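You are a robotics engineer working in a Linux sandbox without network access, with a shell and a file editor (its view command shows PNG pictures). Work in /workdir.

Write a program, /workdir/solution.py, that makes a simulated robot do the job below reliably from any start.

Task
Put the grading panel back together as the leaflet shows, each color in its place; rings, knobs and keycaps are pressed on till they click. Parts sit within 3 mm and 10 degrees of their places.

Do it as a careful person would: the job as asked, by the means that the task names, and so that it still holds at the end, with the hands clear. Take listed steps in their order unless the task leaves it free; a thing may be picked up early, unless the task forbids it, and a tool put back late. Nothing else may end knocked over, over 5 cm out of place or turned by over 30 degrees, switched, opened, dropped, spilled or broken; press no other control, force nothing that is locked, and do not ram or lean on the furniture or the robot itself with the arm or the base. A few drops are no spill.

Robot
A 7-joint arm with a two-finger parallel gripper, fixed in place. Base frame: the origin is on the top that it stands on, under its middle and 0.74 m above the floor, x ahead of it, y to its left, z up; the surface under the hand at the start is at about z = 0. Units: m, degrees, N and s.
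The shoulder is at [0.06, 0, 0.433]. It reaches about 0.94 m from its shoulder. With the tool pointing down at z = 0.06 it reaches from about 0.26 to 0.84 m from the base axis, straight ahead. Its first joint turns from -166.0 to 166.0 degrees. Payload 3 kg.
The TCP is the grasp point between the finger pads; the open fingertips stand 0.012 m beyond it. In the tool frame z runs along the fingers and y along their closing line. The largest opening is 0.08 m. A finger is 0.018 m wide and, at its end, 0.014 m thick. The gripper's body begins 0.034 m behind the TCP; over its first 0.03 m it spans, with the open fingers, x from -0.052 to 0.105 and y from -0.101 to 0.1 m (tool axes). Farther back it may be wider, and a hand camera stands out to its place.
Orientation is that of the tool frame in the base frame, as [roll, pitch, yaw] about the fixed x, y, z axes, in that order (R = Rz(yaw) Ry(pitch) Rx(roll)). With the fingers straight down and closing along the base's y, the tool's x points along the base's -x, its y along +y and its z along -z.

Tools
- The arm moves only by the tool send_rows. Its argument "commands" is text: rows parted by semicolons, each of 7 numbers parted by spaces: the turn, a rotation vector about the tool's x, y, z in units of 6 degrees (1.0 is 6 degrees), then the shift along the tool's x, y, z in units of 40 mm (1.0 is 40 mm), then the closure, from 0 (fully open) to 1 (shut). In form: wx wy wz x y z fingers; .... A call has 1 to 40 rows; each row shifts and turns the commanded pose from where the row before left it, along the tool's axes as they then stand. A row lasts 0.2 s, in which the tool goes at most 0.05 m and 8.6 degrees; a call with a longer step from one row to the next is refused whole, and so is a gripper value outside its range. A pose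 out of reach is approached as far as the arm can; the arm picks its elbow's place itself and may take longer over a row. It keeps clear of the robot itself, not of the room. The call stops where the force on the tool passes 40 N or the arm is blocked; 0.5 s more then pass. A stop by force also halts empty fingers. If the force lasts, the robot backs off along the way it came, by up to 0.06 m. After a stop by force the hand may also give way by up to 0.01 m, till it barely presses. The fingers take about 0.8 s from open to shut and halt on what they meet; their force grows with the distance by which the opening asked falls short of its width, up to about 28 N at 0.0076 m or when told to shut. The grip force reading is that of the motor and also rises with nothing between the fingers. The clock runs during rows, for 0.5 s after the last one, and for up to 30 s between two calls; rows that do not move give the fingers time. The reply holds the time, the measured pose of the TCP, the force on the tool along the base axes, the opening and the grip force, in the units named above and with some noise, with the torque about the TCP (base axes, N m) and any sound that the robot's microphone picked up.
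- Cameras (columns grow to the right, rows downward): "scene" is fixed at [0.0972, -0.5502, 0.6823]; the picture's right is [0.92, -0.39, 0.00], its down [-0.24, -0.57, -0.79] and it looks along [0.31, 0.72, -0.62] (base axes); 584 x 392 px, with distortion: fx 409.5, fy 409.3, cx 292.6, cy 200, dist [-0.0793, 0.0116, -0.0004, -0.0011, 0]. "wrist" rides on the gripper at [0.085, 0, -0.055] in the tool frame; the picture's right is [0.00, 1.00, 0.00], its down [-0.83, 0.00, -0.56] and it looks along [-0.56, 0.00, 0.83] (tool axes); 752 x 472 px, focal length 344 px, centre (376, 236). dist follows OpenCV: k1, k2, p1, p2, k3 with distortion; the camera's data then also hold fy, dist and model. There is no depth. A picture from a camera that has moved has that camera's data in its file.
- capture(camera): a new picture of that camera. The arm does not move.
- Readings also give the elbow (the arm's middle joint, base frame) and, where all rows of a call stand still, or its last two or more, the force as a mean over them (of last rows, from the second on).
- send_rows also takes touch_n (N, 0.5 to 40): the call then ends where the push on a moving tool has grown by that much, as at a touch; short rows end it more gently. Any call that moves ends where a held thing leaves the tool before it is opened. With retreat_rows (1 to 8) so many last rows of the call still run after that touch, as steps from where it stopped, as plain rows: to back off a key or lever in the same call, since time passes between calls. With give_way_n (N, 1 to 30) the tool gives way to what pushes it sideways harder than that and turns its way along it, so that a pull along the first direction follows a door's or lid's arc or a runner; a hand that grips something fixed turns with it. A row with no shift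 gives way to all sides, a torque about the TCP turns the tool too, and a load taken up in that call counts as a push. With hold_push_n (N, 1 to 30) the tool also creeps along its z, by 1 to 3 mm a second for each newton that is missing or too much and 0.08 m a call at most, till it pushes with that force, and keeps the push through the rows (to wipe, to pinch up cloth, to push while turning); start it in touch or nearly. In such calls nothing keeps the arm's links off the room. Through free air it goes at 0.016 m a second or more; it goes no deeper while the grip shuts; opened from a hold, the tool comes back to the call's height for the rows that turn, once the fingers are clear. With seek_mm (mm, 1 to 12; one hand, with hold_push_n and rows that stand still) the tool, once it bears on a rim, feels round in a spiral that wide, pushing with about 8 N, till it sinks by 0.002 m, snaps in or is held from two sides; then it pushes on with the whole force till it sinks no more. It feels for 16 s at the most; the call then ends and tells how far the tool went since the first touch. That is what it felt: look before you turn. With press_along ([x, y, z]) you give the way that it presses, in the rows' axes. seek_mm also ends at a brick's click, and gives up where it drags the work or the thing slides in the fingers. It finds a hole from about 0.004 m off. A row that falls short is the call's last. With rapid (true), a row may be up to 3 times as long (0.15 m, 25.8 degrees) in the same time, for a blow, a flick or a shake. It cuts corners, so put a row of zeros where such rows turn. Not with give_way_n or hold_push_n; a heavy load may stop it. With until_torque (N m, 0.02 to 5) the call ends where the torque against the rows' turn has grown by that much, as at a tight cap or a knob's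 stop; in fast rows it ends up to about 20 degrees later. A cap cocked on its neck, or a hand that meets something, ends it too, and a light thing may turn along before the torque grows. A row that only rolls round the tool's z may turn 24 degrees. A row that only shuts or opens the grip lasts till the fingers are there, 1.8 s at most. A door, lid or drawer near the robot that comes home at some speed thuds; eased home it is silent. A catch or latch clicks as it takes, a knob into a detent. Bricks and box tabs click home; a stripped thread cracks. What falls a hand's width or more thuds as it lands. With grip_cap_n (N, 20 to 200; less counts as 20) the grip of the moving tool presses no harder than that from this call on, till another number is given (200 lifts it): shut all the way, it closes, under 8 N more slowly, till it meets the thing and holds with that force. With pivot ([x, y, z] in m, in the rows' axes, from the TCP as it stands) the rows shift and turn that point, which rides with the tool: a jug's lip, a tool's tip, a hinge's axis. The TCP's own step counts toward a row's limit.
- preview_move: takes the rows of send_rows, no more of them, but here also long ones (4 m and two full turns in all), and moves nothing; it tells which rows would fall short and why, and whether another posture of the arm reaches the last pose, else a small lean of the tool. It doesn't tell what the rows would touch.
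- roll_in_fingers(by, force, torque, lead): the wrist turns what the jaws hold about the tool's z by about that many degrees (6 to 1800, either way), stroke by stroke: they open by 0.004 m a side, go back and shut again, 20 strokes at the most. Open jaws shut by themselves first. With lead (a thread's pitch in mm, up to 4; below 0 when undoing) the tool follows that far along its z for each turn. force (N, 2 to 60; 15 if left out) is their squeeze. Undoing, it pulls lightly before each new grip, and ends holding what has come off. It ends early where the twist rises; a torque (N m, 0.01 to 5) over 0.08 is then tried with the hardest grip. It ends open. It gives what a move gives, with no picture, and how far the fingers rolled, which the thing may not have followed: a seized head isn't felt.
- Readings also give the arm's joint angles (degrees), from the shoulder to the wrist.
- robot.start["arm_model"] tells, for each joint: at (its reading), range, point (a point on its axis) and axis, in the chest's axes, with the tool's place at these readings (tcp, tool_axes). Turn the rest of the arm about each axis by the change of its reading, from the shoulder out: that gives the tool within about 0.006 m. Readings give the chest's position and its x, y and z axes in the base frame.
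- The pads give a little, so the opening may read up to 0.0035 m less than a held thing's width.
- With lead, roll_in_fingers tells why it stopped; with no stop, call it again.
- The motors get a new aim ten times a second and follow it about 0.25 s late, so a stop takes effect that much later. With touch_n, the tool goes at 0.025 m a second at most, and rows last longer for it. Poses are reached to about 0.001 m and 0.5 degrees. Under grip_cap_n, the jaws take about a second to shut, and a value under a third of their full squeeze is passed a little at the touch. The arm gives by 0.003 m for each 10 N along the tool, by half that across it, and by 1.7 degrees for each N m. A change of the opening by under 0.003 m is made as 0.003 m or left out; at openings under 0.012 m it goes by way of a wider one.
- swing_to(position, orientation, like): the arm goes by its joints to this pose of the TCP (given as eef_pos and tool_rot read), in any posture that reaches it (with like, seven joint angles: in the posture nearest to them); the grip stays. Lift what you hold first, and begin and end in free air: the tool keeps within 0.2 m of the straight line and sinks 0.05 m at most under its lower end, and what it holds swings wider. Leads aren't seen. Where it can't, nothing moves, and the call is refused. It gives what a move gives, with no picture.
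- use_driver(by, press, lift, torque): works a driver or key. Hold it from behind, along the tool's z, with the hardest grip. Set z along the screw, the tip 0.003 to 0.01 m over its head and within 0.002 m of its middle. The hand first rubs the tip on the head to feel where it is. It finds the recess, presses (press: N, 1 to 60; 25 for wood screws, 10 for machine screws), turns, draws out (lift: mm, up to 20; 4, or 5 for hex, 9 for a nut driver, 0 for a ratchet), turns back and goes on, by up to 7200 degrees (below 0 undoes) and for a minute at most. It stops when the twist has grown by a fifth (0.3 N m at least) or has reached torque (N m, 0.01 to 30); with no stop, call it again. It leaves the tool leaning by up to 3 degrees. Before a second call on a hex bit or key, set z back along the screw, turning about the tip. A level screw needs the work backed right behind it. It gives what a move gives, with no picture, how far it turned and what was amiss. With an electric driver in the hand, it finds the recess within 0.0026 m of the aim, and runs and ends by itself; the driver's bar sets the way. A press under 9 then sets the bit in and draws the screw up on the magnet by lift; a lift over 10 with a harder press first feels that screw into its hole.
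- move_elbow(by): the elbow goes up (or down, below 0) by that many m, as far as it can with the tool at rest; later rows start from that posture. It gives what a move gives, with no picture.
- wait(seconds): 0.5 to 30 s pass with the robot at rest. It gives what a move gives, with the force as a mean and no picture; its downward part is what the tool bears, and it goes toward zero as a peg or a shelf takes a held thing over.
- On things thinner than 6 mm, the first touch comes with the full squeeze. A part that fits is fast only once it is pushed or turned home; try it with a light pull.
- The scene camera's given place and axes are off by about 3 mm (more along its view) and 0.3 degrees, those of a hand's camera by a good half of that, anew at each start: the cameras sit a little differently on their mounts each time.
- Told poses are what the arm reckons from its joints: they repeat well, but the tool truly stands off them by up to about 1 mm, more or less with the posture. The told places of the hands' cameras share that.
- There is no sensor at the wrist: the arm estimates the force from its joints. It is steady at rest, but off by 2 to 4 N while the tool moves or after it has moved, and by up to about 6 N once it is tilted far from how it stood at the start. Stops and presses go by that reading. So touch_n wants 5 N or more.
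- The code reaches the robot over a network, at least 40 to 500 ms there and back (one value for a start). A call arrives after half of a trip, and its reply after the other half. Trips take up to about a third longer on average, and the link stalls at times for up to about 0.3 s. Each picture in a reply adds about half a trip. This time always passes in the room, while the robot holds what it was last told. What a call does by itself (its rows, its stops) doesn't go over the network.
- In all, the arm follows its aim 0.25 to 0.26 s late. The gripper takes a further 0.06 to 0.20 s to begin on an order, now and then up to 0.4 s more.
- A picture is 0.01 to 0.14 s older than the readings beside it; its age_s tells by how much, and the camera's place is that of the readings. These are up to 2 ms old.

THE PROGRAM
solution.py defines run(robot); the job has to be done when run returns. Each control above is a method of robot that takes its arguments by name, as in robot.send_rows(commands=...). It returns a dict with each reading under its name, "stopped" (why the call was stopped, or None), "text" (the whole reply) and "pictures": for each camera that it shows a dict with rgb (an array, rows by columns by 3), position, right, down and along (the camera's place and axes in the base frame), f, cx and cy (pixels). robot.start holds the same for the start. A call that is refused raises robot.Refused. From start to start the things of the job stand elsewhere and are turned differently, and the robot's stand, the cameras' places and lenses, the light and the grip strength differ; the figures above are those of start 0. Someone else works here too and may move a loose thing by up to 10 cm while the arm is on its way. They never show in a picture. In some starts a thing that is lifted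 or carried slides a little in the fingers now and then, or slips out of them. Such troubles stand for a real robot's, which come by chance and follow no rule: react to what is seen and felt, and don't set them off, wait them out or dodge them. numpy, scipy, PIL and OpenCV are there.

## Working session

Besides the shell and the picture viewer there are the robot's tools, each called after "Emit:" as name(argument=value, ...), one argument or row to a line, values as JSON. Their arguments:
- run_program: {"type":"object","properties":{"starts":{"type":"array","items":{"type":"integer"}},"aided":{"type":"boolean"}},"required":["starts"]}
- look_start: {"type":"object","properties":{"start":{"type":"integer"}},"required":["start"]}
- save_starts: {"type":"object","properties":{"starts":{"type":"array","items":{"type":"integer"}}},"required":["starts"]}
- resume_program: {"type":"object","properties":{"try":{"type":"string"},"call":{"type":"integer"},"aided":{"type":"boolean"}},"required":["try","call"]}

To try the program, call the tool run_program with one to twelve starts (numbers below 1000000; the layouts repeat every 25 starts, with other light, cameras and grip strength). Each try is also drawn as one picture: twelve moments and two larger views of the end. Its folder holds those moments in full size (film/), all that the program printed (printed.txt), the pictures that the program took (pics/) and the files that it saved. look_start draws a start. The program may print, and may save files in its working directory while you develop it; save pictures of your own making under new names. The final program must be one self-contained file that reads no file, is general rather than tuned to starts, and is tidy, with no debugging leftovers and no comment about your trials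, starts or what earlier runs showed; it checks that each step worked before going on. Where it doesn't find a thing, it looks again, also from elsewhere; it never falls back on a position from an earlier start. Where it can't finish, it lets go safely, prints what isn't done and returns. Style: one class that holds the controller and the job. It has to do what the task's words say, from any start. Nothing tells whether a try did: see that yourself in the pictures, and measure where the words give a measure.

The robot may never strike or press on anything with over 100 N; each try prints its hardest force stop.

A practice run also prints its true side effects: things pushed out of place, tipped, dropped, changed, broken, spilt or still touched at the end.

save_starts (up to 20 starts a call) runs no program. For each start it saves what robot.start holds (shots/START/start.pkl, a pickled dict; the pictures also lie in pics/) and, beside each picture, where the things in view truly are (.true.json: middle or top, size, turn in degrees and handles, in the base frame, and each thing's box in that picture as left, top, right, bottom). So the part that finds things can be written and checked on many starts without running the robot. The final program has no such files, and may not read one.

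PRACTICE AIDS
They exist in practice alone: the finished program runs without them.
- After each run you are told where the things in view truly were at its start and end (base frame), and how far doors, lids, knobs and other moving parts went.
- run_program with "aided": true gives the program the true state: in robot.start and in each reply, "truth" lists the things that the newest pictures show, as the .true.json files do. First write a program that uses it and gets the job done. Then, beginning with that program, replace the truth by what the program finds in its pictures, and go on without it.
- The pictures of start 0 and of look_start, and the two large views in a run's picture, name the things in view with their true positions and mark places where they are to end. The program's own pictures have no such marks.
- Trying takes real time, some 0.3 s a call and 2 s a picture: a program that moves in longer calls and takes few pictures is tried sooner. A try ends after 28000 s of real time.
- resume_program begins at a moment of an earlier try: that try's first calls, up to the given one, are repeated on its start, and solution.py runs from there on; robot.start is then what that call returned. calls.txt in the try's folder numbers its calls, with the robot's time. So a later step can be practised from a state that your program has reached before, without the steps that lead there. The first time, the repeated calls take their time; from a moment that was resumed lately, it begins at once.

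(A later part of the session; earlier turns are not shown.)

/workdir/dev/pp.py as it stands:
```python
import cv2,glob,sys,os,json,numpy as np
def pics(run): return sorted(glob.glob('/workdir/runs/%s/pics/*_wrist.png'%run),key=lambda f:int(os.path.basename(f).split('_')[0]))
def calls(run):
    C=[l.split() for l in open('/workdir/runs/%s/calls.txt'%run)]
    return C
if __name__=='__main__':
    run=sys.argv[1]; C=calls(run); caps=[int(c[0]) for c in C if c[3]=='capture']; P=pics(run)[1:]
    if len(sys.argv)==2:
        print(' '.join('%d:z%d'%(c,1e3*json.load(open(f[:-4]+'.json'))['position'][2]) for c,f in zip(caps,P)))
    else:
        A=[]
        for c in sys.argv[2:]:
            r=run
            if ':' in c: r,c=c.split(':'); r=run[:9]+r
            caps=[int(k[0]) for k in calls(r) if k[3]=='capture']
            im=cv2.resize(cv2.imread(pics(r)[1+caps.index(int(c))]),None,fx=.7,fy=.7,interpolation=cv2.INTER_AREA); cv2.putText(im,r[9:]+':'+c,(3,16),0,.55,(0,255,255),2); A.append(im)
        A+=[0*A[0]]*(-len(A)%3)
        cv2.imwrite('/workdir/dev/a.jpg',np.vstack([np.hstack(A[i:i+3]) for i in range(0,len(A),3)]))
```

Emit:
run_program(
  starts=[1100,1104,1106,1108,1110,1112,1114,1116,1118,1120,1122,1123],
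)

```text
start 1100: the program ran to its end; ended at 651 s after 431 calls; force stops 0; side effects: none; picture: runs/069_start1100/film.png
truly, at the start (base frame, m): grading panel middle [0.342, 0.256, 0.019], turned 98.0 degrees; black trackball middle [0.295, 0.49, 0.022], turned 90.0 degrees; grey trackball middle [0.38, 0.49, 0.022], turned 90.0 degrees; white trackball middle [0.21, 0.49, 0.022], turned 90.0 degrees; trackball ring middle [0.217, 0.632, 0.011], turned -107.0 degrees; trackball ring middle [0.295, 0.59, 0.011], turned 90.0 degrees; trackball ring middle [0.38, 0.59, 0.011], turned 90.0 degrees; red knob middle [0.284, 0.019, 0.014], turned 90.0 degrees; green knob middle [0.283, -0.121, 0.014], turned 90.0 degrees; blue knob middle [0.334, -0.051, 0.014], turned 90.0 degrees; white knob middle [0.184, -0.05, 0.014], turned 90.0 degrees; white knob middle [0.234, -0.051, 0.014], turned 90.0 degrees; white knob middle [0.384, 0.019, 0.014], turned 90.0 degrees; yellow keycap middle [0.183, -0.12, 0.012], turned -99.0 degrees; yellow keycap middle [0.334, 0.019, 0.012], turned -90.0 degrees; teal keycap middle [0.234, 0.019, 0.012], turned -81.0 degrees
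truly, at the end (base frame, m): grading panel middle [0.342, 0.255, 0.019], turned 98.0 degrees; black trackball middle [0.401, 0.171, 0.029], turned 58.0 degrees; grey trackball middle [0.387, 0.262, 0.029], turned 72.0 degrees; white trackball middle [0.374, 0.353, 0.029], turned 54.0 degrees; trackball ring middle [0.387, 0.262, 0.033], turned -138.0 degrees; trackball ring middle [0.4, 0.171, 0.033], turned 90.0 degrees; trackball ring middle [0.374, 0.353, 0.033], turned 73.0 degrees; red knob middle [0.291, 0.132, 0.038], turned 119.0 degrees; green knob middle [0.284, 0.177, 0.038], turned 164.0 degrees; blue knob middle [0.278, 0.223, 0.038], turned 164.0 degrees; white knob middle [0.258, 0.359, 0.038], turned -135.0 degrees; white knob middle [0.265, 0.314, 0.038], turned 165.0 degrees; white knob middle [0.271, 0.268, 0.038], turned 150.0 degrees; yellow keycap middle [0.333, 0.171, 0.037], turned -171.0 degrees; yellow keycap middle [0.337, 0.138, 0.037], turned 8.0 degrees; teal keycap middle [0.323, 0.236, 0.037], turned 8.0 degrees

start 1104: the program ran to its end; ended at 592 s after 387 calls; force stops 0; side effects: none; picture: runs/069_start1104/film.png
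truly, at the start (base frame, m): grading panel middle [0.443, -0.303, 0.019], turned -73.0 degrees; black trackball middle [0.69, -0.295, 0.022], turned 0.0 degrees; grey trackball middle [0.69, -0.38, 0.022], turned 0.0 degrees; white trackball middle [0.69, -0.21, 0.022], turned 0.0 degrees; trackball ring middle [0.784, -0.081, 0.007], turned 107.0 degrees; trackball ring middle [0.79, -0.295, 0.011], turned 0.0 degrees; trackball ring middle [0.79, -0.38, 0.011], turned 0.0 degrees; red knob middle [0.234, -0.286, 0.014], turned 3.0 degrees; green knob middle [0.094, -0.293, 0.014], turned 3.0 degrees; blue knob middle [0.166, -0.339, 0.014], turned 3.0 degrees; white knob middle [0.159, -0.189, 0.014], turned 3.0 degrees; white knob middle [0.161, -0.239, 0.014], turned 3.0 degrees; white knob middle [0.239, -0.386, 0.014], turned 3.0 degrees; yellow keycap middle [0.089, -0.193, 0.012], turned 174.0 degrees; yellow keycap middle [0.236, -0.336, 0.012], turned -177.0 degrees; teal keycap middle [0.231, -0.236, 0.012], turned -168.0 degrees
truly, at the end (base frame, m): grading panel middle [0.441, -0.302, 0.019], turned -73.0 degrees; black trackball middle [0.371, -0.228, 0.029], turned 0.0 degrees; grey trackball middle [0.398, -0.316, 0.029], turned -14.0 degrees; white trackball middle [0.424, -0.404, 0.029], turned -31.0 degrees; trackball ring middle [0.371, -0.228, 0.033], turned 93.0 degrees; trackball ring middle [0.397, -0.316, 0.033], turned -150.0 degrees; trackball ring middle [0.424, -0.404, 0.033], turned -165.0 degrees; red knob middle [0.473, -0.173, 0.038], turned 33.0 degrees; green knob middle [0.487, -0.217, 0.038], turned 68.0 degrees; blue knob middle [0.5, -0.261, 0.038], turned 47.0 degrees; white knob middle [0.54, -0.393, 0.038],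 turned -13.0 degrees; white knob middle [0.527, -0.349, 0.038], turned 18.0 degrees; white knob middle [0.513, -0.305, 0.038], turned 33.0 degrees; yellow keycap middle [0.438, -0.217, 0.037], turned 17.0 degrees; yellow keycap middle [0.428, -0.186, 0.037], turned -163.0 degrees; teal keycap middle [0.457, -0.281, 0.037], turned -163.0 degrees

start 1106: the program ran to its end; ended at 572 s after 398 calls; force stops 0; side effects: none; picture: runs/069_start1106/film.png
truly, at the start (base frame, m): grading panel middle [0.244, 0.371, 0.019], turned 176.0 degrees; black trackball middle [0.283, 0.608, 0.022], turned 73.0 degrees; grey trackball middle [0.364, 0.583, 0.022], turned 73.0 degrees; white trackball middle [0.202, 0.632, 0.022], turned 73.0 degrees; trackball ring middle [0.082, 0.682, 0.007], turned -24.0 degrees; trackball ring middle [0.312, 0.703, 0.011], turned 73.0 degrees; trackball ring middle [0.393, 0.679, 0.011], turned 73.0 degrees; red knob middle [0.285, 0.168, 0.014], turned 91.0 degrees; green knob middle [0.289, 0.029, 0.014], turned 91.0 degrees; blue knob middle [0.337, 0.1, 0.014], turned 91.0 degrees; white knob middle [0.237, 0.097, 0.014], turned 91.0 degrees; white knob middle [0.385, 0.171, 0.014], turned 91.0 degrees; yellow keycap middle [0.335, 0.17, 0.012], turned -89.0 degrees; teal keycap middle [0.235, 0.167, 0.012], turned -80.0 degrees; teal keycap middle [0.387, 0.101, 0.012], turned -98.0 degrees; orange keycap middle [0.239, 0.027, 0.012], turned -89.0 degrees
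truly, at the end (base frame, m): grading panel middle [0.244, 0.371, 0.019], turned 176.0 degrees; black trackball middle [0.339, 0.411, 0.029], turned 58.0 degrees; grey trackball middle [0.247, 0.417, 0.029], turned 73.0 degrees; white trackball middle [0.155, 0.423, 0.029], turned 73.0 degrees; trackball ring middle [0.155, 0.423, 0.033], turned -39.0 degrees; trackball ring middle [0.247, 0.417, 0.033], turned 104.0 degrees; trackball ring middle [0.339, 0.411, 0.033], turned 88.0 degrees; red knob middle [0.354, 0.295, 0.038], turned 106.0 degrees; green knob middle [0.308, 0.299, 0.038], turned 136.0 degrees; blue knob middle [0.262, 0.302, 0.038], turned 136.0 degrees; white knob middle [0.216, 0.305, 0.038], turned 121.0 degrees; white knob middle [0.17, 0.308, 0.038], turned 106.0 degrees; white knob middle [0.124, 0.311, 0.038], turned 106.0 degrees; yellow keycap middle [0.358, 0.342, 0.037], turned -4.0 degrees; yellow keycap middle [0.325, 0.345, 0.037], turned -94.0 degrees; teal keycap middle [0.292, 0.347, 0.037], turned 87.0 degrees

start 1108: the program ran to its end; ended at 743 s after 422 calls; force stops 0; side effects: none; picture: runs/069_start1108/film.png
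truly, at the start (base frame, m): grading panel middle [0.227, 0.386, 0.019], turned 171.0 degrees; black trackball middle [0.293, 0.597, 0.022], turned 92.0 degrees; grey trackball middle [0.378, 0.6, 0.022], turned 92.0 degrees; white trackball middle [0.208, 0.595, 0.022], turned 92.0 degrees; trackball ring middle [0.187, 0.702, 0.011], turned 92.0 degrees; trackball ring middle [0.29, 0.697, 0.011], turned 92.0 degrees; trackball ring middle [0.375, 0.7, 0.011], turned 92.0 degrees; red knob middle [0.284, 0.135, 0.014], turned 93.0 degrees; green knob middle [0.291, -0.005, 0.014], turned 93.0 degrees; blue knob middle [0.337, 0.067, 0.014], turned 93.0 degrees; white knob middle [0.188, 0.06, 0.014], turned 93.0 degrees; white knob middle [0.238, 0.062, 0.014], turned 93.0 degrees; white knob middle [0.384, 0.14, 0.014], turned 93.0 degrees; yellow keycap middle [0.191, -0.01, 0.012], turned -96.0 degrees; yellow keycap middle [0.334, 0.137, 0.012], turned -87.0 degrees; teal keycap middle [0.234, 0.132, 0.012], turned -78.0 degrees
truly, at the end (base frame, m): grading panel middle [0.226, 0.385, 0.019], turned 172.0 degrees; black trackball middle [0.324, 0.417, 0.029], turned 83.0 degrees; grey trackball middle [0.233, 0.431, 0.029], turned 108.0 degrees; white trackball middle [0.142, 0.444, 0.029], turned 79.0 degrees; trackball ring middle [0.142, 0.444, 0.033], turned 151.0 degrees; trackball ring middle [0.233, 0.43, 0.033], turned 106.0 degrees; trackball ring middle [0.324, 0.417, 0.033], turned -178.0 degrees; red knob middle [0.33, 0.301, 0.038], turned 93.0 degrees; green knob middle [0.284, 0.307, 0.038], turned 138.0 degrees; blue knob middle [0.239, 0.314, 0.038], turned 139.0 degrees; white knob middle [0.193, 0.321, 0.038], turned 62.0 degrees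; white knob middle [0.148, 0.328, 0.038], turned 123.0 degrees; white knob middle [0.102, 0.335, 0.038], turned 138.0 degrees; yellow keycap middle [0.337, 0.347, 0.037], turned 171.0 degrees; yellow keycap middle [0.305, 0.352, 0.037], turned -98.0 degrees; teal keycap middle [0.272, 0.357, 0.037], turned 81.0 degrees

start 1110: the program ran to its end; ended at 577 s after 383 calls; force stops 0; side effects: none; picture: runs/069_start1110/film.png
truly, at the start (base frame, m): grading panel middle [0.401, -0.276, 0.019], turned 179.0 degrees; black trackball middle [0.639, -0.294, 0.022], turned -2.0 degrees; grey trackball middle [0.636, -0.378, 0.022], turned -2.0 degrees; white trackball middle [0.642, -0.209, 0.022], turned -2.0 degrees; trackball ring middle [0.665, -0.048, 0.007], turned -6.0 degrees; trackball ring middle [0.739, -0.297, 0.011], turned -2.0 degrees; trackball ring middle [0.736, -0.382, 0.011], turned -2.0 degrees; red knob middle [0.175, -0.295, 0.014], turned 0.0 degrees; green knob middle [0.035, -0.295, 0.014], turned 0.0 degrees; blue knob middle [0.105, -0.345, 0.014], turned 0.0 degrees; white knob middle [0.105, -0.195, 0.014], turned 0.0 degrees; white knob middle [0.105, -0.245, 0.014], turned 0.0 degrees; white knob middle [0.175, -0.395, 0.014], turned 0.0 degrees; yellow keycap middle [0.035, -0.195, 0.012], turned 171.0 degrees; yellow keycap middle [0.175, -0.345, 0.012], turned 180.0 degrees; teal keycap middle [0.175, -0.245, 0.012], turned -171.0 degrees
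truly, at the end (base frame, m): grading panel middle [0.401, -0.276, 0.019], turned 179.0 degrees; black trackball middle [0.493, -0.232, 0.029], turned -3.0 degrees; grey trackball middle [0.401, -0.23, 0.029], turned -3.0 degrees; white trackball middle [0.309, -0.23, 0.029], turned -33.0 degrees; trackball ring middle [0.309, -0.229, 0.033], turned -36.0 degrees; trackball ring middle [0.401, -0.23, 0.033], turned 13.0 degrees; trackball ring middle [0.493, -0.232, 0.033], turned -122.0 degrees; red knob middle [0.515, -0.346, 0.038], turned 45.0 degrees; green knob middle [0.469, -0.345, 0.038], turned 45.0 degrees; blue knob middle [0.423, -0.345, 0.038], turned 45.0 degrees; white knob middle [0.377, -0.344, 0.038], turned 0.0 degrees; white knob middle [0.331, -0.343, 0.038], turned 30.0 degrees; white knob middle [0.285, -0.343, 0.038], turned 15.0 degrees; yellow keycap middle [0.516, -0.299, 0.037], turned -91.0 degrees; yellow keycap middle [0.483, -0.299, 0.037], turned 179.0 degrees; teal keycap middle [0.45, -0.298, 0.037], turned -91.0 degrees

start 1112: the program ran to its end; ended at 633 s after 427 calls; force stops 0; side effects: none; picture: runs/069_start1112/film.png
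truly, at the start (base frame, m): grading panel middle [0.356, -0.011, 0.019], turned 149.0 degrees; black trackball middle [0.551, 0.121, 0.022], turned 45.0 degrees; grey trackball middle [0.611, 0.062, 0.022], turned 45.0 degrees; white trackball middle [0.49, 0.181, 0.022], turned 45.0 degrees; trackball ring middle [0.469, 0.325, 0.007], turned 48.0 degrees; trackball ring middle [0.621, 0.193, 0.011], turned 45.0 degrees; trackball ring middle [0.682, 0.133, 0.011], turned 45.0 degrees; red knob middle [0.242, -0.183, 0.014], turned 41.0 degrees; green knob middle [0.137, -0.275, 0.014], turned 41.0 degrees; blue knob middle [0.222, -0.267, 0.014], turned 41.0 degrees; white knob middle [0.123, -0.154, 0.014], turned 41.0 degrees; white knob middle [0.156, -0.192, 0.014], turned 41.0 degrees; white knob middle [0.308, -0.258, 0.014], turned 41.0 degrees; yellow keycap middle [0.275, -0.221, 0.012], turned -139.0 degrees; teal keycap middle [0.209, -0.145, 0.012], turned -130.0 degrees; teal keycap middle [0.255, -0.305, 0.012], turned -148.0 degrees
truly, at the end (base frame, m): grading panel middle [0.355, -0.011, 0.019], turned 148.0 degrees; black trackball middle [0.458, -0.021, 0.029], turned 30.0 degrees; grey trackball middle [0.38, 0.028, 0.029], turned 45.0 degrees; white trackball middle [0.302, 0.077, 0.029], turned 30.0 degrees; trackball ring middle [0.302, 0.077, 0.033], turned 0.0 degrees; trackball ring middle [0.38, 0.028, 0.033], turned -46.0 degrees; trackball ring middle [0.457, -0.021, 0.033], turned 30.0 degrees; red knob middle [0.416, -0.13, 0.038], turned 85.0 degrees; green knob middle [0.377, -0.105, 0.038], turned 100.0 degrees; blue knob middle [0.338, -0.081, 0.038], turned 86.0 degrees; white knob middle [0.299, -0.056, 0.038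], turned 101.0 degrees; white knob middle [0.26, -0.031, 0.038], turned 36.0 degrees; white knob middle [0.221, -0.007, 0.038], turned 115.0 degrees; yellow keycap middle [0.441, -0.09, 0.037], turned -122.0 degrees; yellow keycap middle [0.414, -0.073, 0.037], turned -122.0 degrees; teal keycap middle [0.386, -0.055, 0.037], turned -122.0 degrees
silver ring: the part slipped out of the fingers

start 1114: the program ran to its end; ended at 662 s after 397 calls; force stops 0; side effects: none; picture: runs/069_start1114/film.png
truly, at the start (base frame, m): grading panel middle [0.294, 0.406, 0.019], turned 159.0 degrees; black trackball middle [0.295, 0.64, 0.022], turned 90.0 degrees; grey trackball middle [0.38, 0.64, 0.022], turned 90.0 degrees; white trackball middle [0.21, 0.64, 0.022], turned 90.0 degrees; trackball ring middle [0.097, 0.694, 0.007], turned -20.0 degrees; trackball ring middle [0.295, 0.74, 0.011], turned 90.0 degrees; trackball ring middle [0.38, 0.74, 0.011], turned 90.0 degrees; red knob middle [0.292, 0.194, 0.014], turned 88.0 degrees; green knob middle [0.286, 0.054, 0.014], turned 88.0 degrees; blue knob middle [0.339, 0.122, 0.014], turned 88.0 degrees; white knob middle [0.189, 0.128, 0.014], turned 88.0 degrees; white knob middle [0.239, 0.126, 0.014], turned 88.0 degrees; white knob middle [0.392, 0.19, 0.014], turned 88.0 degrees; yellow keycap middle [0.187, 0.058, 0.012], turned -101.0 degrees; yellow keycap middle [0.342, 0.192, 0.012], turned -92.0 degrees; teal keycap middle [0.242, 0.196, 0.012], turned -83.0 degrees
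truly, at the end (base frame, m): grading panel middle [0.292, 0.404, 0.019], turned 158.0 degrees; black trackball middle [0.395, 0.413, 0.029], turned 60.0 degrees; grey trackball middle [0.309, 0.447, 0.029], turned 91.0 degrees; white trackball middle [0.223, 0.48, 0.029], turned 92.0 degrees; trackball ring middle [0.223, 0.48, 0.033], turned -21.0 degrees; trackball ring middle [0.309, 0.446, 0.033], turned -31.0 degrees; trackball ring middle [0.394, 0.413, 0.033], turned -76.0 degrees; red knob middle [0.374, 0.298, 0.038], turned 72.0 degrees; green knob middle [0.331, 0.315, 0.038], turned 102.0 degrees; blue knob middle [0.288, 0.332, 0.038], turned 118.0 degrees; white knob middle [0.246, 0.349, 0.038], turned -153.0 degrees; white knob middle [0.16, 0.383, 0.038], turned 148.0 degrees; white knob middle [0.203, 0.366, 0.038], turned 133.0 degrees; yellow keycap middle [0.392, 0.342, 0.037], turned 158.0 degrees; yellow keycap middle [0.361, 0.354, 0.037], turned 159.0 degrees; teal keycap middle [0.33, 0.366, 0.037], turned 69.0 degrees

start 1116: the program ran to its end; ended at 544 s after 378 calls; force stops 0; side effects: none; picture: runs/069_start1116/film.png
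truly, at the start (base frame, m): grading panel middle [0.468, 0.16, 0.019], turned -35.0 degrees; black trackball middle [0.681, 0.283, 0.022], turned 42.0 degrees; grey trackball middle [0.738, 0.22, 0.022], turned 42.0 degrees; white trackball middle [0.624, 0.346, 0.022], turned 42.0 degrees; trackball ring middle [0.698, 0.413, 0.011], turned 42.0 degrees; trackball ring middle [0.755, 0.35, 0.011], turned 42.0 degrees; trackball ring middle [0.812, 0.287, 0.011], turned 42.0 degrees; red knob middle [0.395, -0.034, 0.014], turned 43.0 degrees; green knob middle [0.292, -0.129, 0.014], turned 43.0 degrees; blue knob middle [0.377, -0.118, 0.014], turned 43.0 degrees; white knob middle [0.275, -0.008, 0.014], turned 43.0 degrees; white knob middle [0.309, -0.045, 0.014], turned 43.0 degrees; white knob middle [0.463, -0.107, 0.014], turned 43.0 degrees; yellow keycap middle [0.224, -0.055, 0.012], turned -146.0 degrees; yellow keycap middle [0.429, -0.071, 0.012], turned -137.0 degrees; teal keycap middle [0.361, 0.003, 0.012], turned -128.0 degrees
truly, at the end (base frame, m): grading panel middle [0.468, 0.161, 0.019], turned -35.0 degrees; black trackball middle [0.366, 0.175, 0.029], turned 43.0 degrees; grey trackball middle [0.442, 0.123, 0.029], turned 41.0 degrees; white trackball middle [0.517, 0.07, 0.029], turned 27.0 degrees; trackball ring middle [0.366, 0.176, 0.033], turned 74.0 degrees; trackball ring middle [0.441, 0.123, 0.033], turned -91.0 degrees; trackball ring middle [0.517, 0.07, 0.033], turned -108.0 degrees; red knob middle [0.412, 0.282, 0.038], turned 103.0 degrees; green knob middle [0.45, 0.256, 0.038], turned 86.0 degrees; blue knob middle [0.488, 0.23, 0.038], turned 74.0 degrees; white knob middle [0.601, 0.151, 0.038], turned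 58.0 degrees; white knob middle [0.563, 0.177, 0.038], turned 74.0 degrees; white knob middle [0.525, 0.203, 0.038], turned 75.0 degrees; yellow keycap middle [0.412, 0.225, 0.037], turned -34.0 degrees; yellow keycap middle [0.385, 0.244, 0.037], turned -125.0 degrees; teal keycap middle [0.466, 0.187, 0.037], turned -125.0 degrees

start 1118: the program ran to its end; ended at 664 s after 405 calls; force stops 0; side effects: none; picture: runs/069_start1118/film.png
truly, at the start (base frame, m): grading panel middle [0.363, -0.003, 0.019], turned -128.0 degrees; black trackball middle [0.555, 0.138, 0.022], turned 45.0 degrees; grey trackball middle [0.615, 0.078, 0.022], turned 45.0 degrees; white trackball middle [0.495, 0.198, 0.022], turned 45.0 degrees; trackball ring middle [0.626, 0.209, 0.011], turned 45.0 degrees; trackball ring middle [0.686, 0.148, 0.011], turned 45.0 degrees; red knob middle [0.227, -0.185, 0.014], turned 44.0 degrees; green knob middle [0.126, -0.282, 0.014], turned 44.0 degrees; blue knob middle [0.211, -0.27, 0.014], turned 44.0 degrees; white knob middle [0.107, -0.161, 0.014], turned 44.0 degrees; white knob middle [0.142, -0.197, 0.014], turned 44.0 degrees; white knob middle [0.296, -0.258, 0.014], turned 44.0 degrees; yellow keycap middle [0.057, -0.21, 0.012], turned -145.0 degrees; yellow keycap middle [0.262, -0.221, 0.012], turned -136.0 degrees; teal keycap middle [0.192, -0.149, 0.012], turned -127.0 degrees; teal keycap middle [0.245, -0.306, 0.012], turned -145.0 degrees
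truly, at the end (base frame, m): grading panel middle [0.361, -0.002, 0.019], turned -128.0 degrees; black trackball middle [0.382, 0.099, 0.029], turned 47.0 degrees; grey trackball middle [0.325, 0.026, 0.029], turned 30.0 degrees; white trackball middle [0.269, -0.046, 0.029], turned -1.0 degrees; trackball ring middle [0.268, -0.046, 0.033], turned 61.0 degrees; trackball ring middle [0.325, 0.026, 0.033], turned 44.0 degrees; trackball ring middle [0.382, 0.099, 0.033], turned 45.0 degrees; red knob middle [0.486, 0.047, 0.038], turned 103.0 degrees; green knob middle [0.457, 0.01, 0.038], turned 132.0 degrees; blue knob middle [0.429, -0.026, 0.038], turned 103.0 degrees; white knob middle [0.401, -0.062, 0.038], turned 132.0 degrees; white knob middle [0.372, -0.098, 0.038], turned 74.0 degrees; white knob middle [0.344, -0.134, 0.038], turned 59.0 degrees; yellow keycap middle [0.449, 0.076, 0.037], turned -38.0 degrees; yellow keycap middle [0.429, 0.05, 0.037], turned -37.0 degrees; teal keycap middle [0.408, 0.024, 0.037], turned -38.0 degrees

start 1120: the program ran to its end; ended at 816 s after 501 calls; force stops 0; side effects: none; picture: runs/069_start1120/film.png
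truly, at the start (base frame, m): grading panel middle [0.218, 0.321, 0.019], turned -165.0 degrees; black trackball middle [0.308, 0.536, 0.022], turned 90.0 degrees; grey trackball middle [0.393, 0.535, 0.022], turned 90.0 degrees; white trackball middle [0.223, 0.536, 0.022], turned 90.0 degrees; trackball ring middle [0.019, 0.614, 0.007], turned -51.0 degrees; trackball ring middle [0.309, 0.636, 0.011], turned 90.0 degrees; trackball ring middle [0.394, 0.635, 0.011], turned 90.0 degrees; red knob middle [0.288, 0.124, 0.014], turned 90.0 degrees; green knob middle [0.289, -0.016, 0.014], turned 90.0 degrees; blue knob middle [0.338, 0.054, 0.014], turned 90.0 degrees; white knob middle [0.188, 0.053, 0.014], turned 90.0 degrees; white knob middle [0.238, 0.053, 0.014], turned 90.0 degrees; white knob middle [0.388, 0.124, 0.014], turned 90.0 degrees; yellow keycap middle [0.189, -0.017, 0.012], turned -99.0 degrees; yellow keycap middle [0.338, 0.124, 0.012], turned -90.0 degrees; teal keycap middle [0.238, 0.123, 0.012], turned -81.0 degrees
truly, at the end (base frame, m): grading panel middle [0.133, 0.339, 0.019], turned -170.0 degrees; black trackball middle [0.215, 0.401, 0.029], turned 107.0 degrees; grey trackball middle [0.125, 0.385, 0.029], turned 104.0 degrees; white trackball middle [0.034, 0.368, 0.029], turned 101.0 degrees; trackball ring middle [0.035, 0.368, 0.033], turned -67.0 degrees; trackball ring middle [0.125, 0.384, 0.033], turned 120.0 degrees; trackball ring middle [0.216, 0.401, 0.033], turned 120.0 degrees; red knob middle [0.258, 0.293, 0.038], turned 121.0 degrees; green knob middle [0.213, 0.284, 0.038], turned 150.0 degrees; blue knob middle [0.168, 0.276, 0.038], turned 180.0 degrees; white knob middle [0.123, 0.268, 0.038],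 turned 76.0 degrees; white knob middle [0.077, 0.26, 0.038], turned 150.0 degrees; white knob middle [0.032, 0.252, 0.038], turned 165.0 degrees; yellow keycap middle [0.251, 0.339, 0.037], turned 11.0 degrees; yellow keycap middle [0.218, 0.333, 0.037], turned -80.0 degrees; teal keycap middle [0.186, 0.327, 0.037], turned 100.0 degrees
purple keycap: the seat is out of reach
purple keycap: the seat is out of reach
purple keycap: the seat is out of reach
purple keycap: the seat is out of reach
purple keycap: the seat is out of reach
purple keycap: the seat is out of reach
purple keycap: the seat is out of reach
purple keycap: the seat is out of reach
purple keycap: the seat is out of reach
purple keycap: the seat is out of reach
purple keycap: the seat is out of reach
purple keycap: the seat is out of reach
purple keycap: the seat is out of reach
purple keycap: the seat is out of reach
purple keycap: the seat is out of reach
purple keycap: the seat is out of reach
purple keycap: the seat is out of reach
purple keycap: the seat is out of reach
Not done: one purple keycap is not on its seat.

start 1122: the program ran to its end; ended at 632 s after 418 calls; force stops 0; side effects: none; picture: runs/069_start1122/film.png
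truly, at the start (base frame, m): grading panel middle [0.279, 0.401, 0.019], turned -88.0 degrees; black trackball middle [0.295, 0.64, 0.022], turned 90.0 degrees; grey trackball middle [0.38, 0.64, 0.022], turned 90.0 degrees; white trackball middle [0.21, 0.64, 0.022], turned 90.0 degrees; trackball ring middle [0.091, 0.677, 0.007], turned 24.0 degrees; trackball ring middle [0.295, 0.74, 0.011], turned 90.0 degrees; trackball ring middle [0.38, 0.74, 0.011], turned 90.0 degrees; red knob middle [0.29, 0.179, 0.014], turned 86.0 degrees; green knob middle [0.282, 0.039, 0.014], turned 86.0 degrees; blue knob middle [0.336, 0.106, 0.014], turned 86.0 degrees; white knob middle [0.186, 0.115, 0.014], turned 86.0 degrees; white knob middle [0.236, 0.112, 0.014], turned 86.0 degrees; white knob middle [0.39, 0.172, 0.014], turned 86.0 degrees; yellow keycap middle [0.182, 0.045, 0.012], turned -103.0 degrees; yellow keycap middle [0.34, 0.175, 0.012], turned -94.0 degrees; teal keycap middle [0.241, 0.182, 0.012], turned -85.0 degrees
truly, at the end (base frame, m): grading panel middle [0.278, 0.399, 0.019], turned -88.0 degrees; black trackball middle [0.23, 0.49, 0.029], turned 91.0 degrees; grey trackball middle [0.232, 0.398, 0.029], turned 91.0 degrees; white trackball middle [0.235, 0.306, 0.029], turned 66.0 degrees; trackball ring middle [0.235, 0.306, 0.033], turned 52.0 degrees; trackball ring middle [0.232, 0.398, 0.033], turned -31.0 degrees; trackball ring middle [0.23, 0.49, 0.033], turned -45.0 degrees; red knob middle [0.343, 0.516, 0.038], turned 101.0 degrees; green knob middle [0.344, 0.47, 0.038], turned 130.0 degrees; blue knob middle [0.345, 0.424, 0.038], turned 130.0 degrees; white knob middle [0.347, 0.378, 0.038], turned 131.0 degrees; white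 knob middle [0.348, 0.332, 0.038], turned 101.0 degrees; white knob middle [0.349, 0.286, 0.038], turned 103.0 degrees; yellow keycap middle [0.296, 0.515, 0.037], turned -89.0 degrees; yellow keycap middle [0.297, 0.482, 0.037], turned 2.0 degrees; teal keycap middle [0.298, 0.449, 0.037], turned -178.0 degrees
silver ring: the part is not between the fingers

start 1123: the program ran to its end; ended at 609 s after 418 calls; force stops 0; side effects: none; picture: runs/069_start1123/film.png
truly, at the start (base frame, m): grading panel middle [0.227, 0.349, 0.019], turned 154.0 degrees; black trackball middle [0.27, 0.586, 0.022], turned 88.0 degrees; grey trackball middle [0.355, 0.583, 0.022], turned 88.0 degrees; white trackball middle [0.185, 0.589, 0.022], turned 88.0 degrees; trackball ring middle [0.189, 0.689, 0.011], turned 88.0 degrees; trackball ring middle [0.274, 0.686, 0.011], turned 88.0 degrees; trackball ring middle [0.359, 0.683, 0.011], turned 88.0 degrees; red knob middle [0.295, 0.125, 0.014], turned 90.0 degrees; green knob middle [0.295, -0.015, 0.014], turned 90.0 degrees; blue knob middle [0.345, 0.055, 0.014], turned 90.0 degrees; white knob middle [0.195, 0.055, 0.014], turned 90.0 degrees; white knob middle [0.245, 0.055, 0.014], turned 90.0 degrees; white knob middle [0.395, 0.125, 0.014], turned 90.0 degrees; yellow keycap middle [0.345, 0.125, 0.012], turned -90.0 degrees; teal keycap middle [0.245, 0.125, 0.012], turned -81.0 degrees; teal keycap middle [0.395, 0.055, 0.012], turned -99.0 degrees
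truly, at the end (base frame, m): grading panel middle [0.225, 0.348, 0.019], turned 154.0 degrees; black trackball middle [0.328, 0.349, 0.029], turned 73.0 degrees; grey trackball middle [0.245, 0.389, 0.029], turned 89.0 degrees; white trackball middle [0.163, 0.43, 0.029], turned 91.0 degrees; trackball ring middle [0.245, 0.389, 0.033], turned 104.0 degrees; trackball ring middle [0.328, 0.349, 0.033], turned 89.0 degrees; trackball ring middle [0.163, 0.429, 0.033], turned 118.0 degrees; red knob middle [0.299, 0.237, 0.038], turned 75.0 degrees; green knob middle [0.258, 0.257, 0.038], turned 105.0 degrees; blue knob middle [0.217, 0.277, 0.038], turned 146.0 degrees; white knob middle [0.092, 0.337, 0.038], turned 132.0 degrees; white knob middle [0.134, 0.317, 0.038], turned -180.0 degrees; white knob middle [0.175, 0.297, 0.038], turned -180.0 degrees; yellow keycap middle [0.32, 0.279, 0.037], turned -26.0 degrees; yellow keycap middle [0.291, 0.293, 0.037], turned -115.0 degrees; teal keycap middle [0.261, 0.307, 0.037], turned 64.0 degrees
```

Emit:
run_program(
  starts=[1124],
)

```text
start 1124: the program ran to its end; ended at 738 s after 419 calls; force stops 0; side effects: none; picture: runs/070_start1124/film.png
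truly, at the start (base frame, m): grading panel middle [0.44, -0.228, 0.019], turned -84.0 degrees; black trackball middle [0.662, -0.302, 0.022], turned 1.0 degrees; grey trackball middle [0.663, -0.387, 0.022], turned 1.0 degrees; white trackball middle [0.661, -0.217, 0.022], turned 1.0 degrees; trackball ring middle [0.762, -0.023, 0.007], turned 59.0 degrees; trackball ring middle [0.762, -0.301, 0.011], turned 1.0 degrees; trackball ring middle [0.763, -0.386, 0.011], turned 1.0 degrees; red knob middle [0.256, -0.287, 0.014], turned 3.0 degrees; green knob middle [0.116, -0.295, 0.014], turned 3.0 degrees; blue knob middle [0.189, -0.341, 0.014], turned 3.0 degrees; white knob middle [0.181, -0.191, 0.014], turned 3.0 degrees; white knob middle [0.183, -0.241, 0.014], turned 3.0 degrees; white knob middle [0.262, -0.386, 0.014], turned 3.0 degrees; yellow keycap middle [0.111, -0.195, 0.012], turned 174.0 degrees; yellow keycap middle [0.259, -0.337, 0.012], turned -177.0 degrees; teal keycap middle [0.253, -0.237, 0.012], turned -168.0 degrees
truly, at the end (base frame, m): grading panel middle [0.438, -0.227, 0.019], turned -84.0 degrees; black trackball middle [0.383, -0.141, 0.029], turned 0.0 degrees; grey trackball middle [0.393, -0.232, 0.029], turned -5.0 degrees; white trackball middle [0.403, -0.324, 0.029], turned -31.0 degrees; trackball ring middle [0.383, -0.141, 0.033], turned 30.0 degrees; trackball ring middle [0.392, -0.232, 0.033], turned 14.0 degrees; trackball ring middle [0.402, -0.324, 0.033], turned -180.0 degrees; red knob middle [0.494, -0.106, 0.038], turned 49.0 degrees; green knob middle [0.498, -0.152, 0.038], turned 33.0 degrees; blue knob middle [0.503, -0.197, 0.038], turned 33.0 degrees; white knob middle [0.518, -0.334, 0.038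], turned 63.0 degrees; white knob middle [0.513, -0.289, 0.038], turned 18.0 degrees; white knob middle [0.508, -0.243, 0.038], turned 18.0 degrees; yellow keycap middle [0.45, -0.143, 0.037], turned 6.0 degrees; yellow keycap middle [0.447, -0.11, 0.037], turned -174.0 degrees; teal keycap middle [0.457, -0.209, 0.037], turned -174.0 degrees
```

View /workdir/runs/069_start1120/film.png

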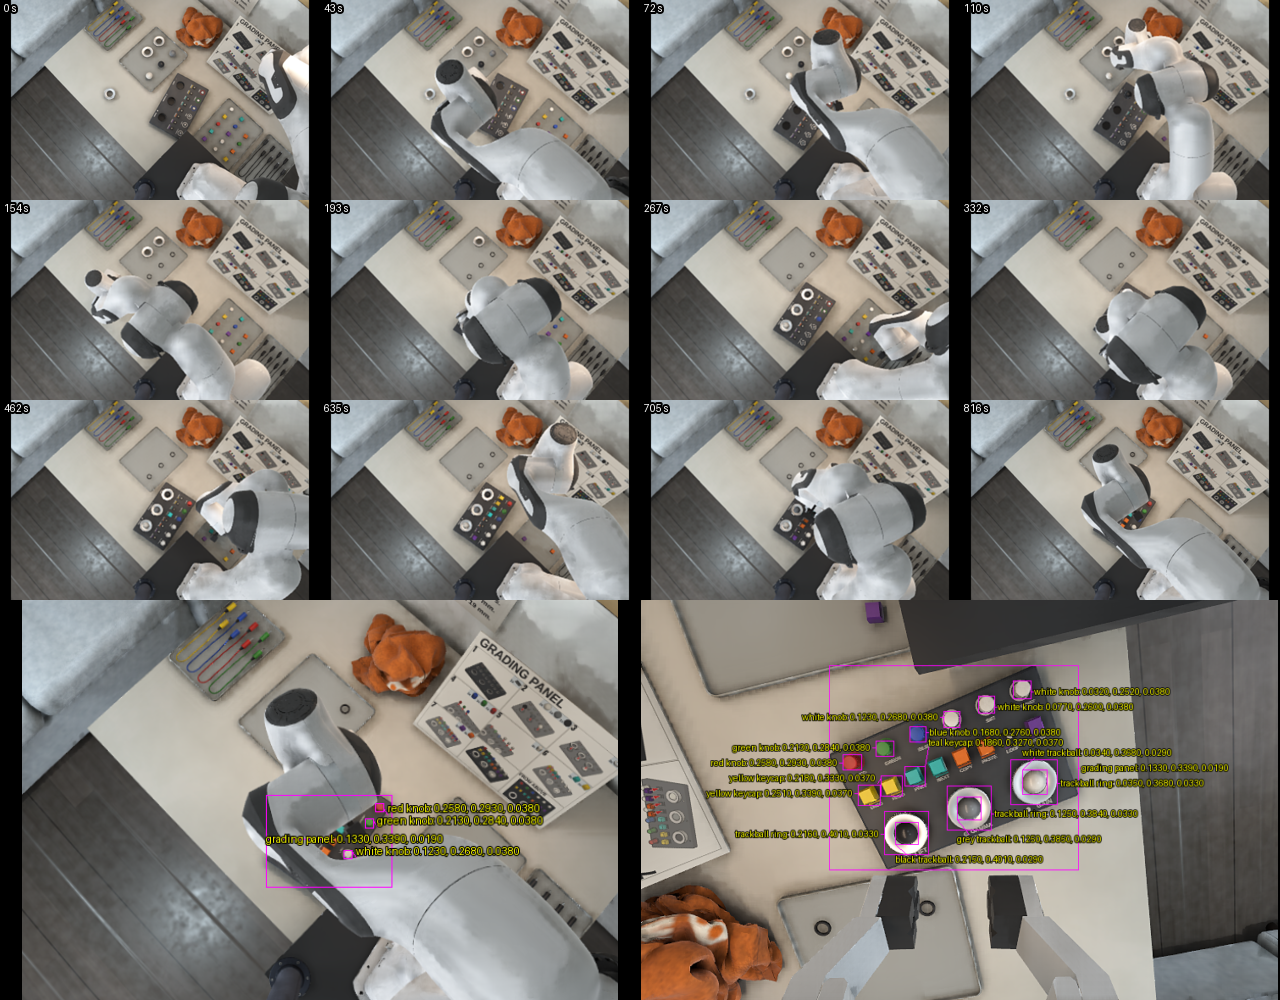

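```bash
cd /workdir; python3 dev/pp.py 069_start1120; cut -d' ' -f1,4 runs/069_start1120/calls.txt | awk '{printf "%s:%s ", $1, substr($2,1,2)}' | fold -w 200; echo; cat dev/x_resume.py dev/x_log.py dev/build.py
```

```text
3:z393 7:z260 10:z260 13:z260 16:z261 19:z425 21:z425 23:z393 25:z393 28:z425 30:z393 42:z261 46:z142 48:z82 53:z146 59:z158 63:z143 65:z83 70:z146 75:z160 79:z143 81:z84 86:z146 91:z160 95:z134 97:z75 103:z152 113:z135 115:z75 120:z151 129:z134 131:z75 136:z152 146:z135 148:z75 153:z153 163:z153 165:z94 171:z172 180:z136 182:z76 188:z155 197:z160 199:z103 205:z180 216:z161 218:z104 225:z182 235:z164 237:z122 244:z163 253:z152 255:z94 261:z173 270:z133 272:z73 278:z154 289:z157 291:z101 297:z179 307:z134 309:z74 314:z155 325:z160 327:z120 334:z159 342:z131 344:z73 349:z153 360:z150 362:z91 368:z171 378:z424 383:z424 388:z424 393:z424 398:z424 403:z424 409:z151 411:z91 417:z171 427:z163 429:z114 434:z188 444:z426 449:z426 454:z426 459:z426 464:z425 469:z426 474:z426 479:z426 484:z426 489:z426 494:z426 499:z426
1:sw 2:se 3:ca 4:sw 5:pr 6:se 7:ca 8:pr 9:se 10:ca 11:pr 12:se 13:ca 14:pr 15:se 16:ca 17:se 18:sw 19:ca 20:sw 21:ca 22:sw 23:ca 24:sw 25:ca 26:sw 27:sw 28:ca 29:sw 30:ca 31:sw 32:pr 33:se 34:se 35:se
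 36:se 37:se 38:se 39:sw 40:pr 41:se 42:ca 43:pr 44:pr 45:se 46:ca 47:se 48:ca 49:se 50:se 51:pr 52:se 53:ca 54:se 55:se 56:se 57:se 58:se 59:ca 60:pr 61:pr 62:se 63:ca 64:se 65:ca 66:se 67:se 68:pr 6
9:se 70:ca 71:se 72:se 73:se 74:se 75:ca 76:pr 77:pr 78:se 79:ca 80:se 81:ca 82:se 83:se 84:pr 85:se 86:ca 87:se 88:se 89:se 90:se 91:ca 92:pr 93:pr 94:se 95:ca 96:se 97:ca 98:se 99:se 100:se 101:pr 1
02:se 103:ca 104:se 105:se 106:se 107:se 108:se 109:se 110:pr 111:pr 112:se 113:ca 114:se 115:ca 116:se 117:se 118:pr 119:se 120:ca 121:se 122:se 123:se 124:se 125:se 126:pr 127:pr 128:se 129:ca 130:s
e 131:ca 132:se 133:se 134:pr 135:se 136:ca 137:se 138:se 139:se 140:se 141:se 142:se 143:pr 144:pr 145:se 146:ca 147:se 148:ca 149:se 150:se 151:pr 152:se 153:ca 154:se 155:se 156:se 157:se 158:se 15
9:pr 160:pr 161:pr 162:se 163:ca 164:se 165:ca 166:se 167:se 168:pr 169:pr 170:se 171:ca 172:se 173:se 174:se 175:se 176:se 177:pr 178:pr 179:se 180:ca 181:se 182:ca 183:se 184:se 185:se 186:pr 187:se
 188:ca 189:se 190:se 191:se 192:se 193:se 194:pr 195:pr 196:se 197:ca 198:se 199:ca 200:se 201:se 202:se 203:pr 204:se 205:ca 206:se 207:se 208:se 209:se 210:se 211:se 212:pr 213:pr 214:pr 215:se 216
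:ca 217:se 218:ca 219:se 220:se 221:se 222:pr 223:pr 224:se 225:ca 226:se 227:se 228:se 229:se 230:se 231:pr 232:pr 233:pr 234:se 235:ca 236:se 237:ca 238:se 239:se 240:se 241:pr 242:pr 243:se 244:ca 
245:se 246:se 247:se 248:se 249:pr 250:pr 251:pr 252:se 253:ca 254:se 255:ca 256:se 257:se 258:pr 259:pr 260:se 261:ca 262:se 263:se 264:se 265:se 266:se 267:pr 268:pr 269:se 270:ca 271:se 272:ca 273:
se 274:se 275:se 276:pr 277:se 278:ca 279:se 280:se 281:se 282:se 283:se 284:se 285:pr 286:pr 287:pr 288:se 289:ca 290:se 291:ca 292:se 293:se 294:pr 295:pr 296:se 297:ca 298:se 299:se 300:se 301:se 3
02:se 303:se 304:pr 305:pr 306:se 307:ca 308:se 309:ca 310:se 311:se 312:pr 313:se 314:ca 315:se 316:se 317:se 318:se 319:se 320:se 321:pr 322:pr 323:pr 324:se 325:ca 326:se 327:ca 328:se 329:se 330:s
e 331:pr 332:pr 333:se 334:ca 335:se 336:se 337:se 338:se 339:pr 340:pr 341:se 342:ca 343:se 344:ca 345:se 346:se 347:pr 348:se 349:ca 350:se 351:se 352:se 353:se 354:se 355:se 356:pr 357:pr 358:pr 35
9:se 360:ca 361:se 362:ca 363:se 364:se 365:pr 366:pr 367:se 368:ca 369:se 370:se 371:se 372:se 373:se 374:se 375:se 376:sw 377:sw 378:ca 379:sw 380:sw 381:sw 382:sw 383:ca 384:sw 385:sw 386:sw 387:sw
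 388:ca 389:sw 390:sw 391:sw 392:sw 393:ca 394:sw 395:sw 396:sw 397:sw 398:ca 399:sw 400:sw 401:sw 402:sw 403:ca 404:sw 405:sw 406:pr 407:pr 408:se 409:ca 410:se 411:ca 412:se 413:se 414:se 415:pr 416
:se 417:ca 418:se 419:se 420:se 421:se 422:se 423:se 424:pr 425:pr 426:se 427:ca 428:se 429:ca 430:se 431:se 432:pr 433:se 434:ca 435:se 436:se 437:se 438:se 439:se 440:se 441:se 442:sw 443:sw 444:ca 
445:sw 446:sw 447:sw 448:sw 449:ca 450:sw 451:sw 452:sw 453:sw 454:ca 455:sw 456:sw 457:sw 458:sw 459:ca 460:sw 461:sw 462:sw 463:sw 464:ca 465:sw 466:sw 467:sw 468:sw 469:ca 470:sw 471:sw 472:sw 473:
sw 474:ca 475:sw 476:sw 477:sw 478:sw 479:ca 480:sw 481:sw 482:sw 483:sw 484:ca 485:sw 486:sw 487:sw 488:sw 489:ca 490:sw 491:sw 492:sw 493:sw 494:ca 495:sw 496:sw 497:sw 498:sw 499:ca 500:sw 501:sw 
# practice only: takes up the knowledge of an earlier try at a capture, then fills some seats
def _assemble(J):
    S=_pickle.load(open('/workdir/runs/%s/states.pkl'%RES_RUN,'rb'))
    s=[x for x in S if x['call']==RES_CALL][0]
    J.panel=s['panel']; J.mount_error=s['err']
    for seat,d in zip(J.seats,s['done']): seat.done=d
    J.parts=[Record(**dict(p,sightings=[])) for p in s['parts'] if p['sure']]
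    seen=[]
    for x in S:
        if x['call']<=RES_CALL:
            for p in x['parts']:
                if p['sure'] and not any(np.linalg.norm(p['centre']-q.centre)<.02 for q in seen+J.parts): seen.append(Record(kind=p['kind'],centre=p['centre'],by_rim=False))
    J.free_spots=seen; J.last_place=np.array(RES_LAST); J.closure=1-J.state['opening']/.08; J.fallen=set(RES_FALLEN)
    _L('!! resumed',len(J.parts),len(seen))
    for seat in 2*[x for x in J.seats if (x.kind,x.colour) in RES_SEATS]:
        if J.ready(seat): J.fill(seat)
    J.last_place=J.panel[:3]
PanelJob.assemble=_assemble
_wrap('pick_up',lambda J,p,g:p.stray and _L('!! stray pick tilt %.0f twist %.0f lean %d -> %d cost %.1f gap %.1f'%(np.degrees(np.arccos(p.axes[2,2])),g.twist,g.lean,g.last_lean,g.cost,g.gap*1e3)))
import json as _json, time as _time, pickle as _pickle, traceback as _tb
_log=open('log.txt','w')
def _L(*a): print(*a,file=_log); _log.flush()
import builtins as _b
def print(*a,**k):
    if 'file' in k: _b.print(*a,**k)
    else:
        _b.print('PRINT',*a,file=_log); _log.flush()
        if str(a[0]).startswith(('Not done','Stopped','calls')): _b.print(*a)
def _r(x,n=1): return [round(float(v),n) for v in np.ravel(x)]
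_KNOWN=('stopped','text','t','eef_pos','tool_rot','wrist_force','wrist_torque','opening','grip_force','joint angles','elbow',"joints allow a turn about the tool's z of",'chest position','chest axes','truth','pictures','mean force','stops so far')
class _Proxy:
    def __init__(s,r): s.r=r; s.start=r.start; s.Refused=r.Refused; s.n=0; s.truth=None; s.pics=0; s.known={}
    def __getattr__(s,name):
        def call(**k):
            s.n+=1
            try: r=getattr(s.r,name)(**k)
            except s.Refused as e: _L(s.n,name,'REFUSED',e); raise
            o={a:(b if not isinstance(b,list) else _r(b,2)) for a,b in k.items() if a!='commands'}
            if name=='capture':
                s.truth=r.get('truth'); _L(s.n,'capture')
                T=s.truth or []
                if isinstance(T,dict): T=T.get('things',[])
                for t in T:
                    old=s.known.setdefault(t['name'],[])
                    if all(np.linalg.norm(np.array(t['centre'])-o)>.004 for o in old):
                        old.append(np.array(t['centre']))
                        if s.n>35 and (t['centre'][2]<.026 or t.get('tilt',0)>8): _L('   TRUTH new',t['name'],t['centre'],t.get('yaw'),t.get('tilt'))
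            elif name=='preview_move': _L(s.n,'preview',len(k['commands'].split(';')),'ok' if 'fall short' not in r['text'] else r['text'][:260].replace('\n',' '))
            else: _L(s.n,name,len(k.get('commands','').split(';')),o,'t',r['t'],_r(np.array(r['eef_pos'])*1e3),r['tool_rot'],'F',r['wrist_force'],'op',r['opening'],r['grip_force'],'J',[int(j) for j in r['joint angles']],(r['stopped'] or '')[:110],{a:b for a,b in r.items() if a not in _KNOWN and not a.startswith('stopped')} or '')
            return r
        return call
def _wrap(name,before=None,after=None):
    f=getattr(PanelJob,name)
    def g(self,*a,**k):
        if before: before(self,*a,**k)
        r=f(self,*a,**k)
        if after: after(self,r,*a,**k)
        return r
    setattr(PanelJob,name,g)
def _P(p): return 'pose %s yaw %.0f twist %.0f lean %.0f'%(_r(p.position*1e3),p.yaw,p.twist,p.lean)
def _near(J,c):
    T=J.robot.truth or []
    if isinstance(T,dict): T=T.get('things',[])
    T=[t for t in T if np.linalg.norm(np.array(t['centre'])-c)<.025]
    return [(t['name'],t['centre'],t.get('yaw'),t.get('tilt')) for t in T]
_wrap('fill',lambda J,s:_L('=== FILL',s.kind,s.colour,s.uv,_r(J.seated_part(s).centre*1e3)))
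_wrap('pick_up',lambda J,p,g:_L('-- pick',p.kind,p.colour,_r(p.centre*1e3),_P(g),'rough %.0f cost %.1f'%(J.roughness(p,g.yaw)*1e3,g.cost)),lambda J,r,p,g:_L('   held',_r(J.held.centre*1e3,2),'hover',_r(p.centre*1e3),'q %.2f'%getattr(p,'quality',-1),'close',_r(J.held.grip.target.centre*1e3),'q %.2f'%getattr(J.held.grip.target,'quality',-1),'regrip',J.held.regrip,'L',_r([s.lightness for s in p.sightings],2)))
_wrap('put_on',lambda J,s,g,*a:_L('-- put',_P(g)),lambda J,r,s,g,*a:_L('   done',s.done))
_wrap('set_down',lambda J:_L('-- set_down'))
_wrap('recover',lambda J:_L('!! recover',_tb.format_exc().strip().splitlines()[-1]))
_wrap('refind_panel',lambda J:_L('!! refind panel'))
_wrap('holds_fast',lambda J:_L('!! pull test'))
_wrap('track_panel',None,lambda J,r,*a,**k:_L('   panel',r,None if J.panel is None else _r(J.panel*[1e3,1e3,1e3,1],2)))
_wrap('note',None,lambda J,r,v:_L('   note',len(J.parts),'sure',sum(p.sure for p in J.parts),'missing',[(s.colour,s.kind) for s in J.missing([s for s in J.seats if not s.done])][:5]))
_wrap('calibrate',None,lambda J,r:_L('   mount',_r(J.mount_error,2)))
_states=[]
def _lean(p): return dict(vars(p),failed_grips=[],ground=None,sightings=[Record(**dict(vars(s),ground=None)) for s in p.sightings])
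def _after_look(J,v):
    J.robot.pics+=1
    _states.append(dict(call=J.robot.n,state={a:b for a,b in J.state.items() if a not in('pictures','text','truth')},panel=J.panel,err=J.mount_error,held=J.held and dict(vars(J.held),sightings=[],grip=None),done=[s.done for s in J.seats],parts=[_lean(p) for p in J.parts],truth=J.robot.truth))
_wrap('look',None,_after_look)
def _inhand(J,v):
    if J.held:
        c=J.carried(v); T=[t for t in _near(J,c.centre) if J.held.kind in t[0]]
        if T: _L('   inhand',T[0][0],_r(np.array(T[0][1])*1e3-c.centre*1e3,0),'tilt',T[0][3])
_wrap('look',None,_inhand)
def _end(J,r):
    if J.panel is not None: J.swing(lookout(J.panel)); J.look()
_wrap('finish',None,_end)
_run=run
def run(robot):
    t=_time.time(); p=_Proxy(robot)
    try: _run(p)
    except Exception: _L(_tb.format_exc()); raise
    finally:
        _pickle.dump(_states,open('states.pkl','wb')); print('calls',p.n,'pics',p.pics,'real %.0f s'%(_time.time()-t))
import sys,glob
src=''.join(open(f).read() for f in sorted(glob.glob('/workdir/src/?_*.py')))
for extra in sys.argv[1:]: src+='\n'+open(extra).read()
compile(src,'s','exec')
open('/workdir/solution.py','w').write(src)
print(len(src.splitlines()),'lines')
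```

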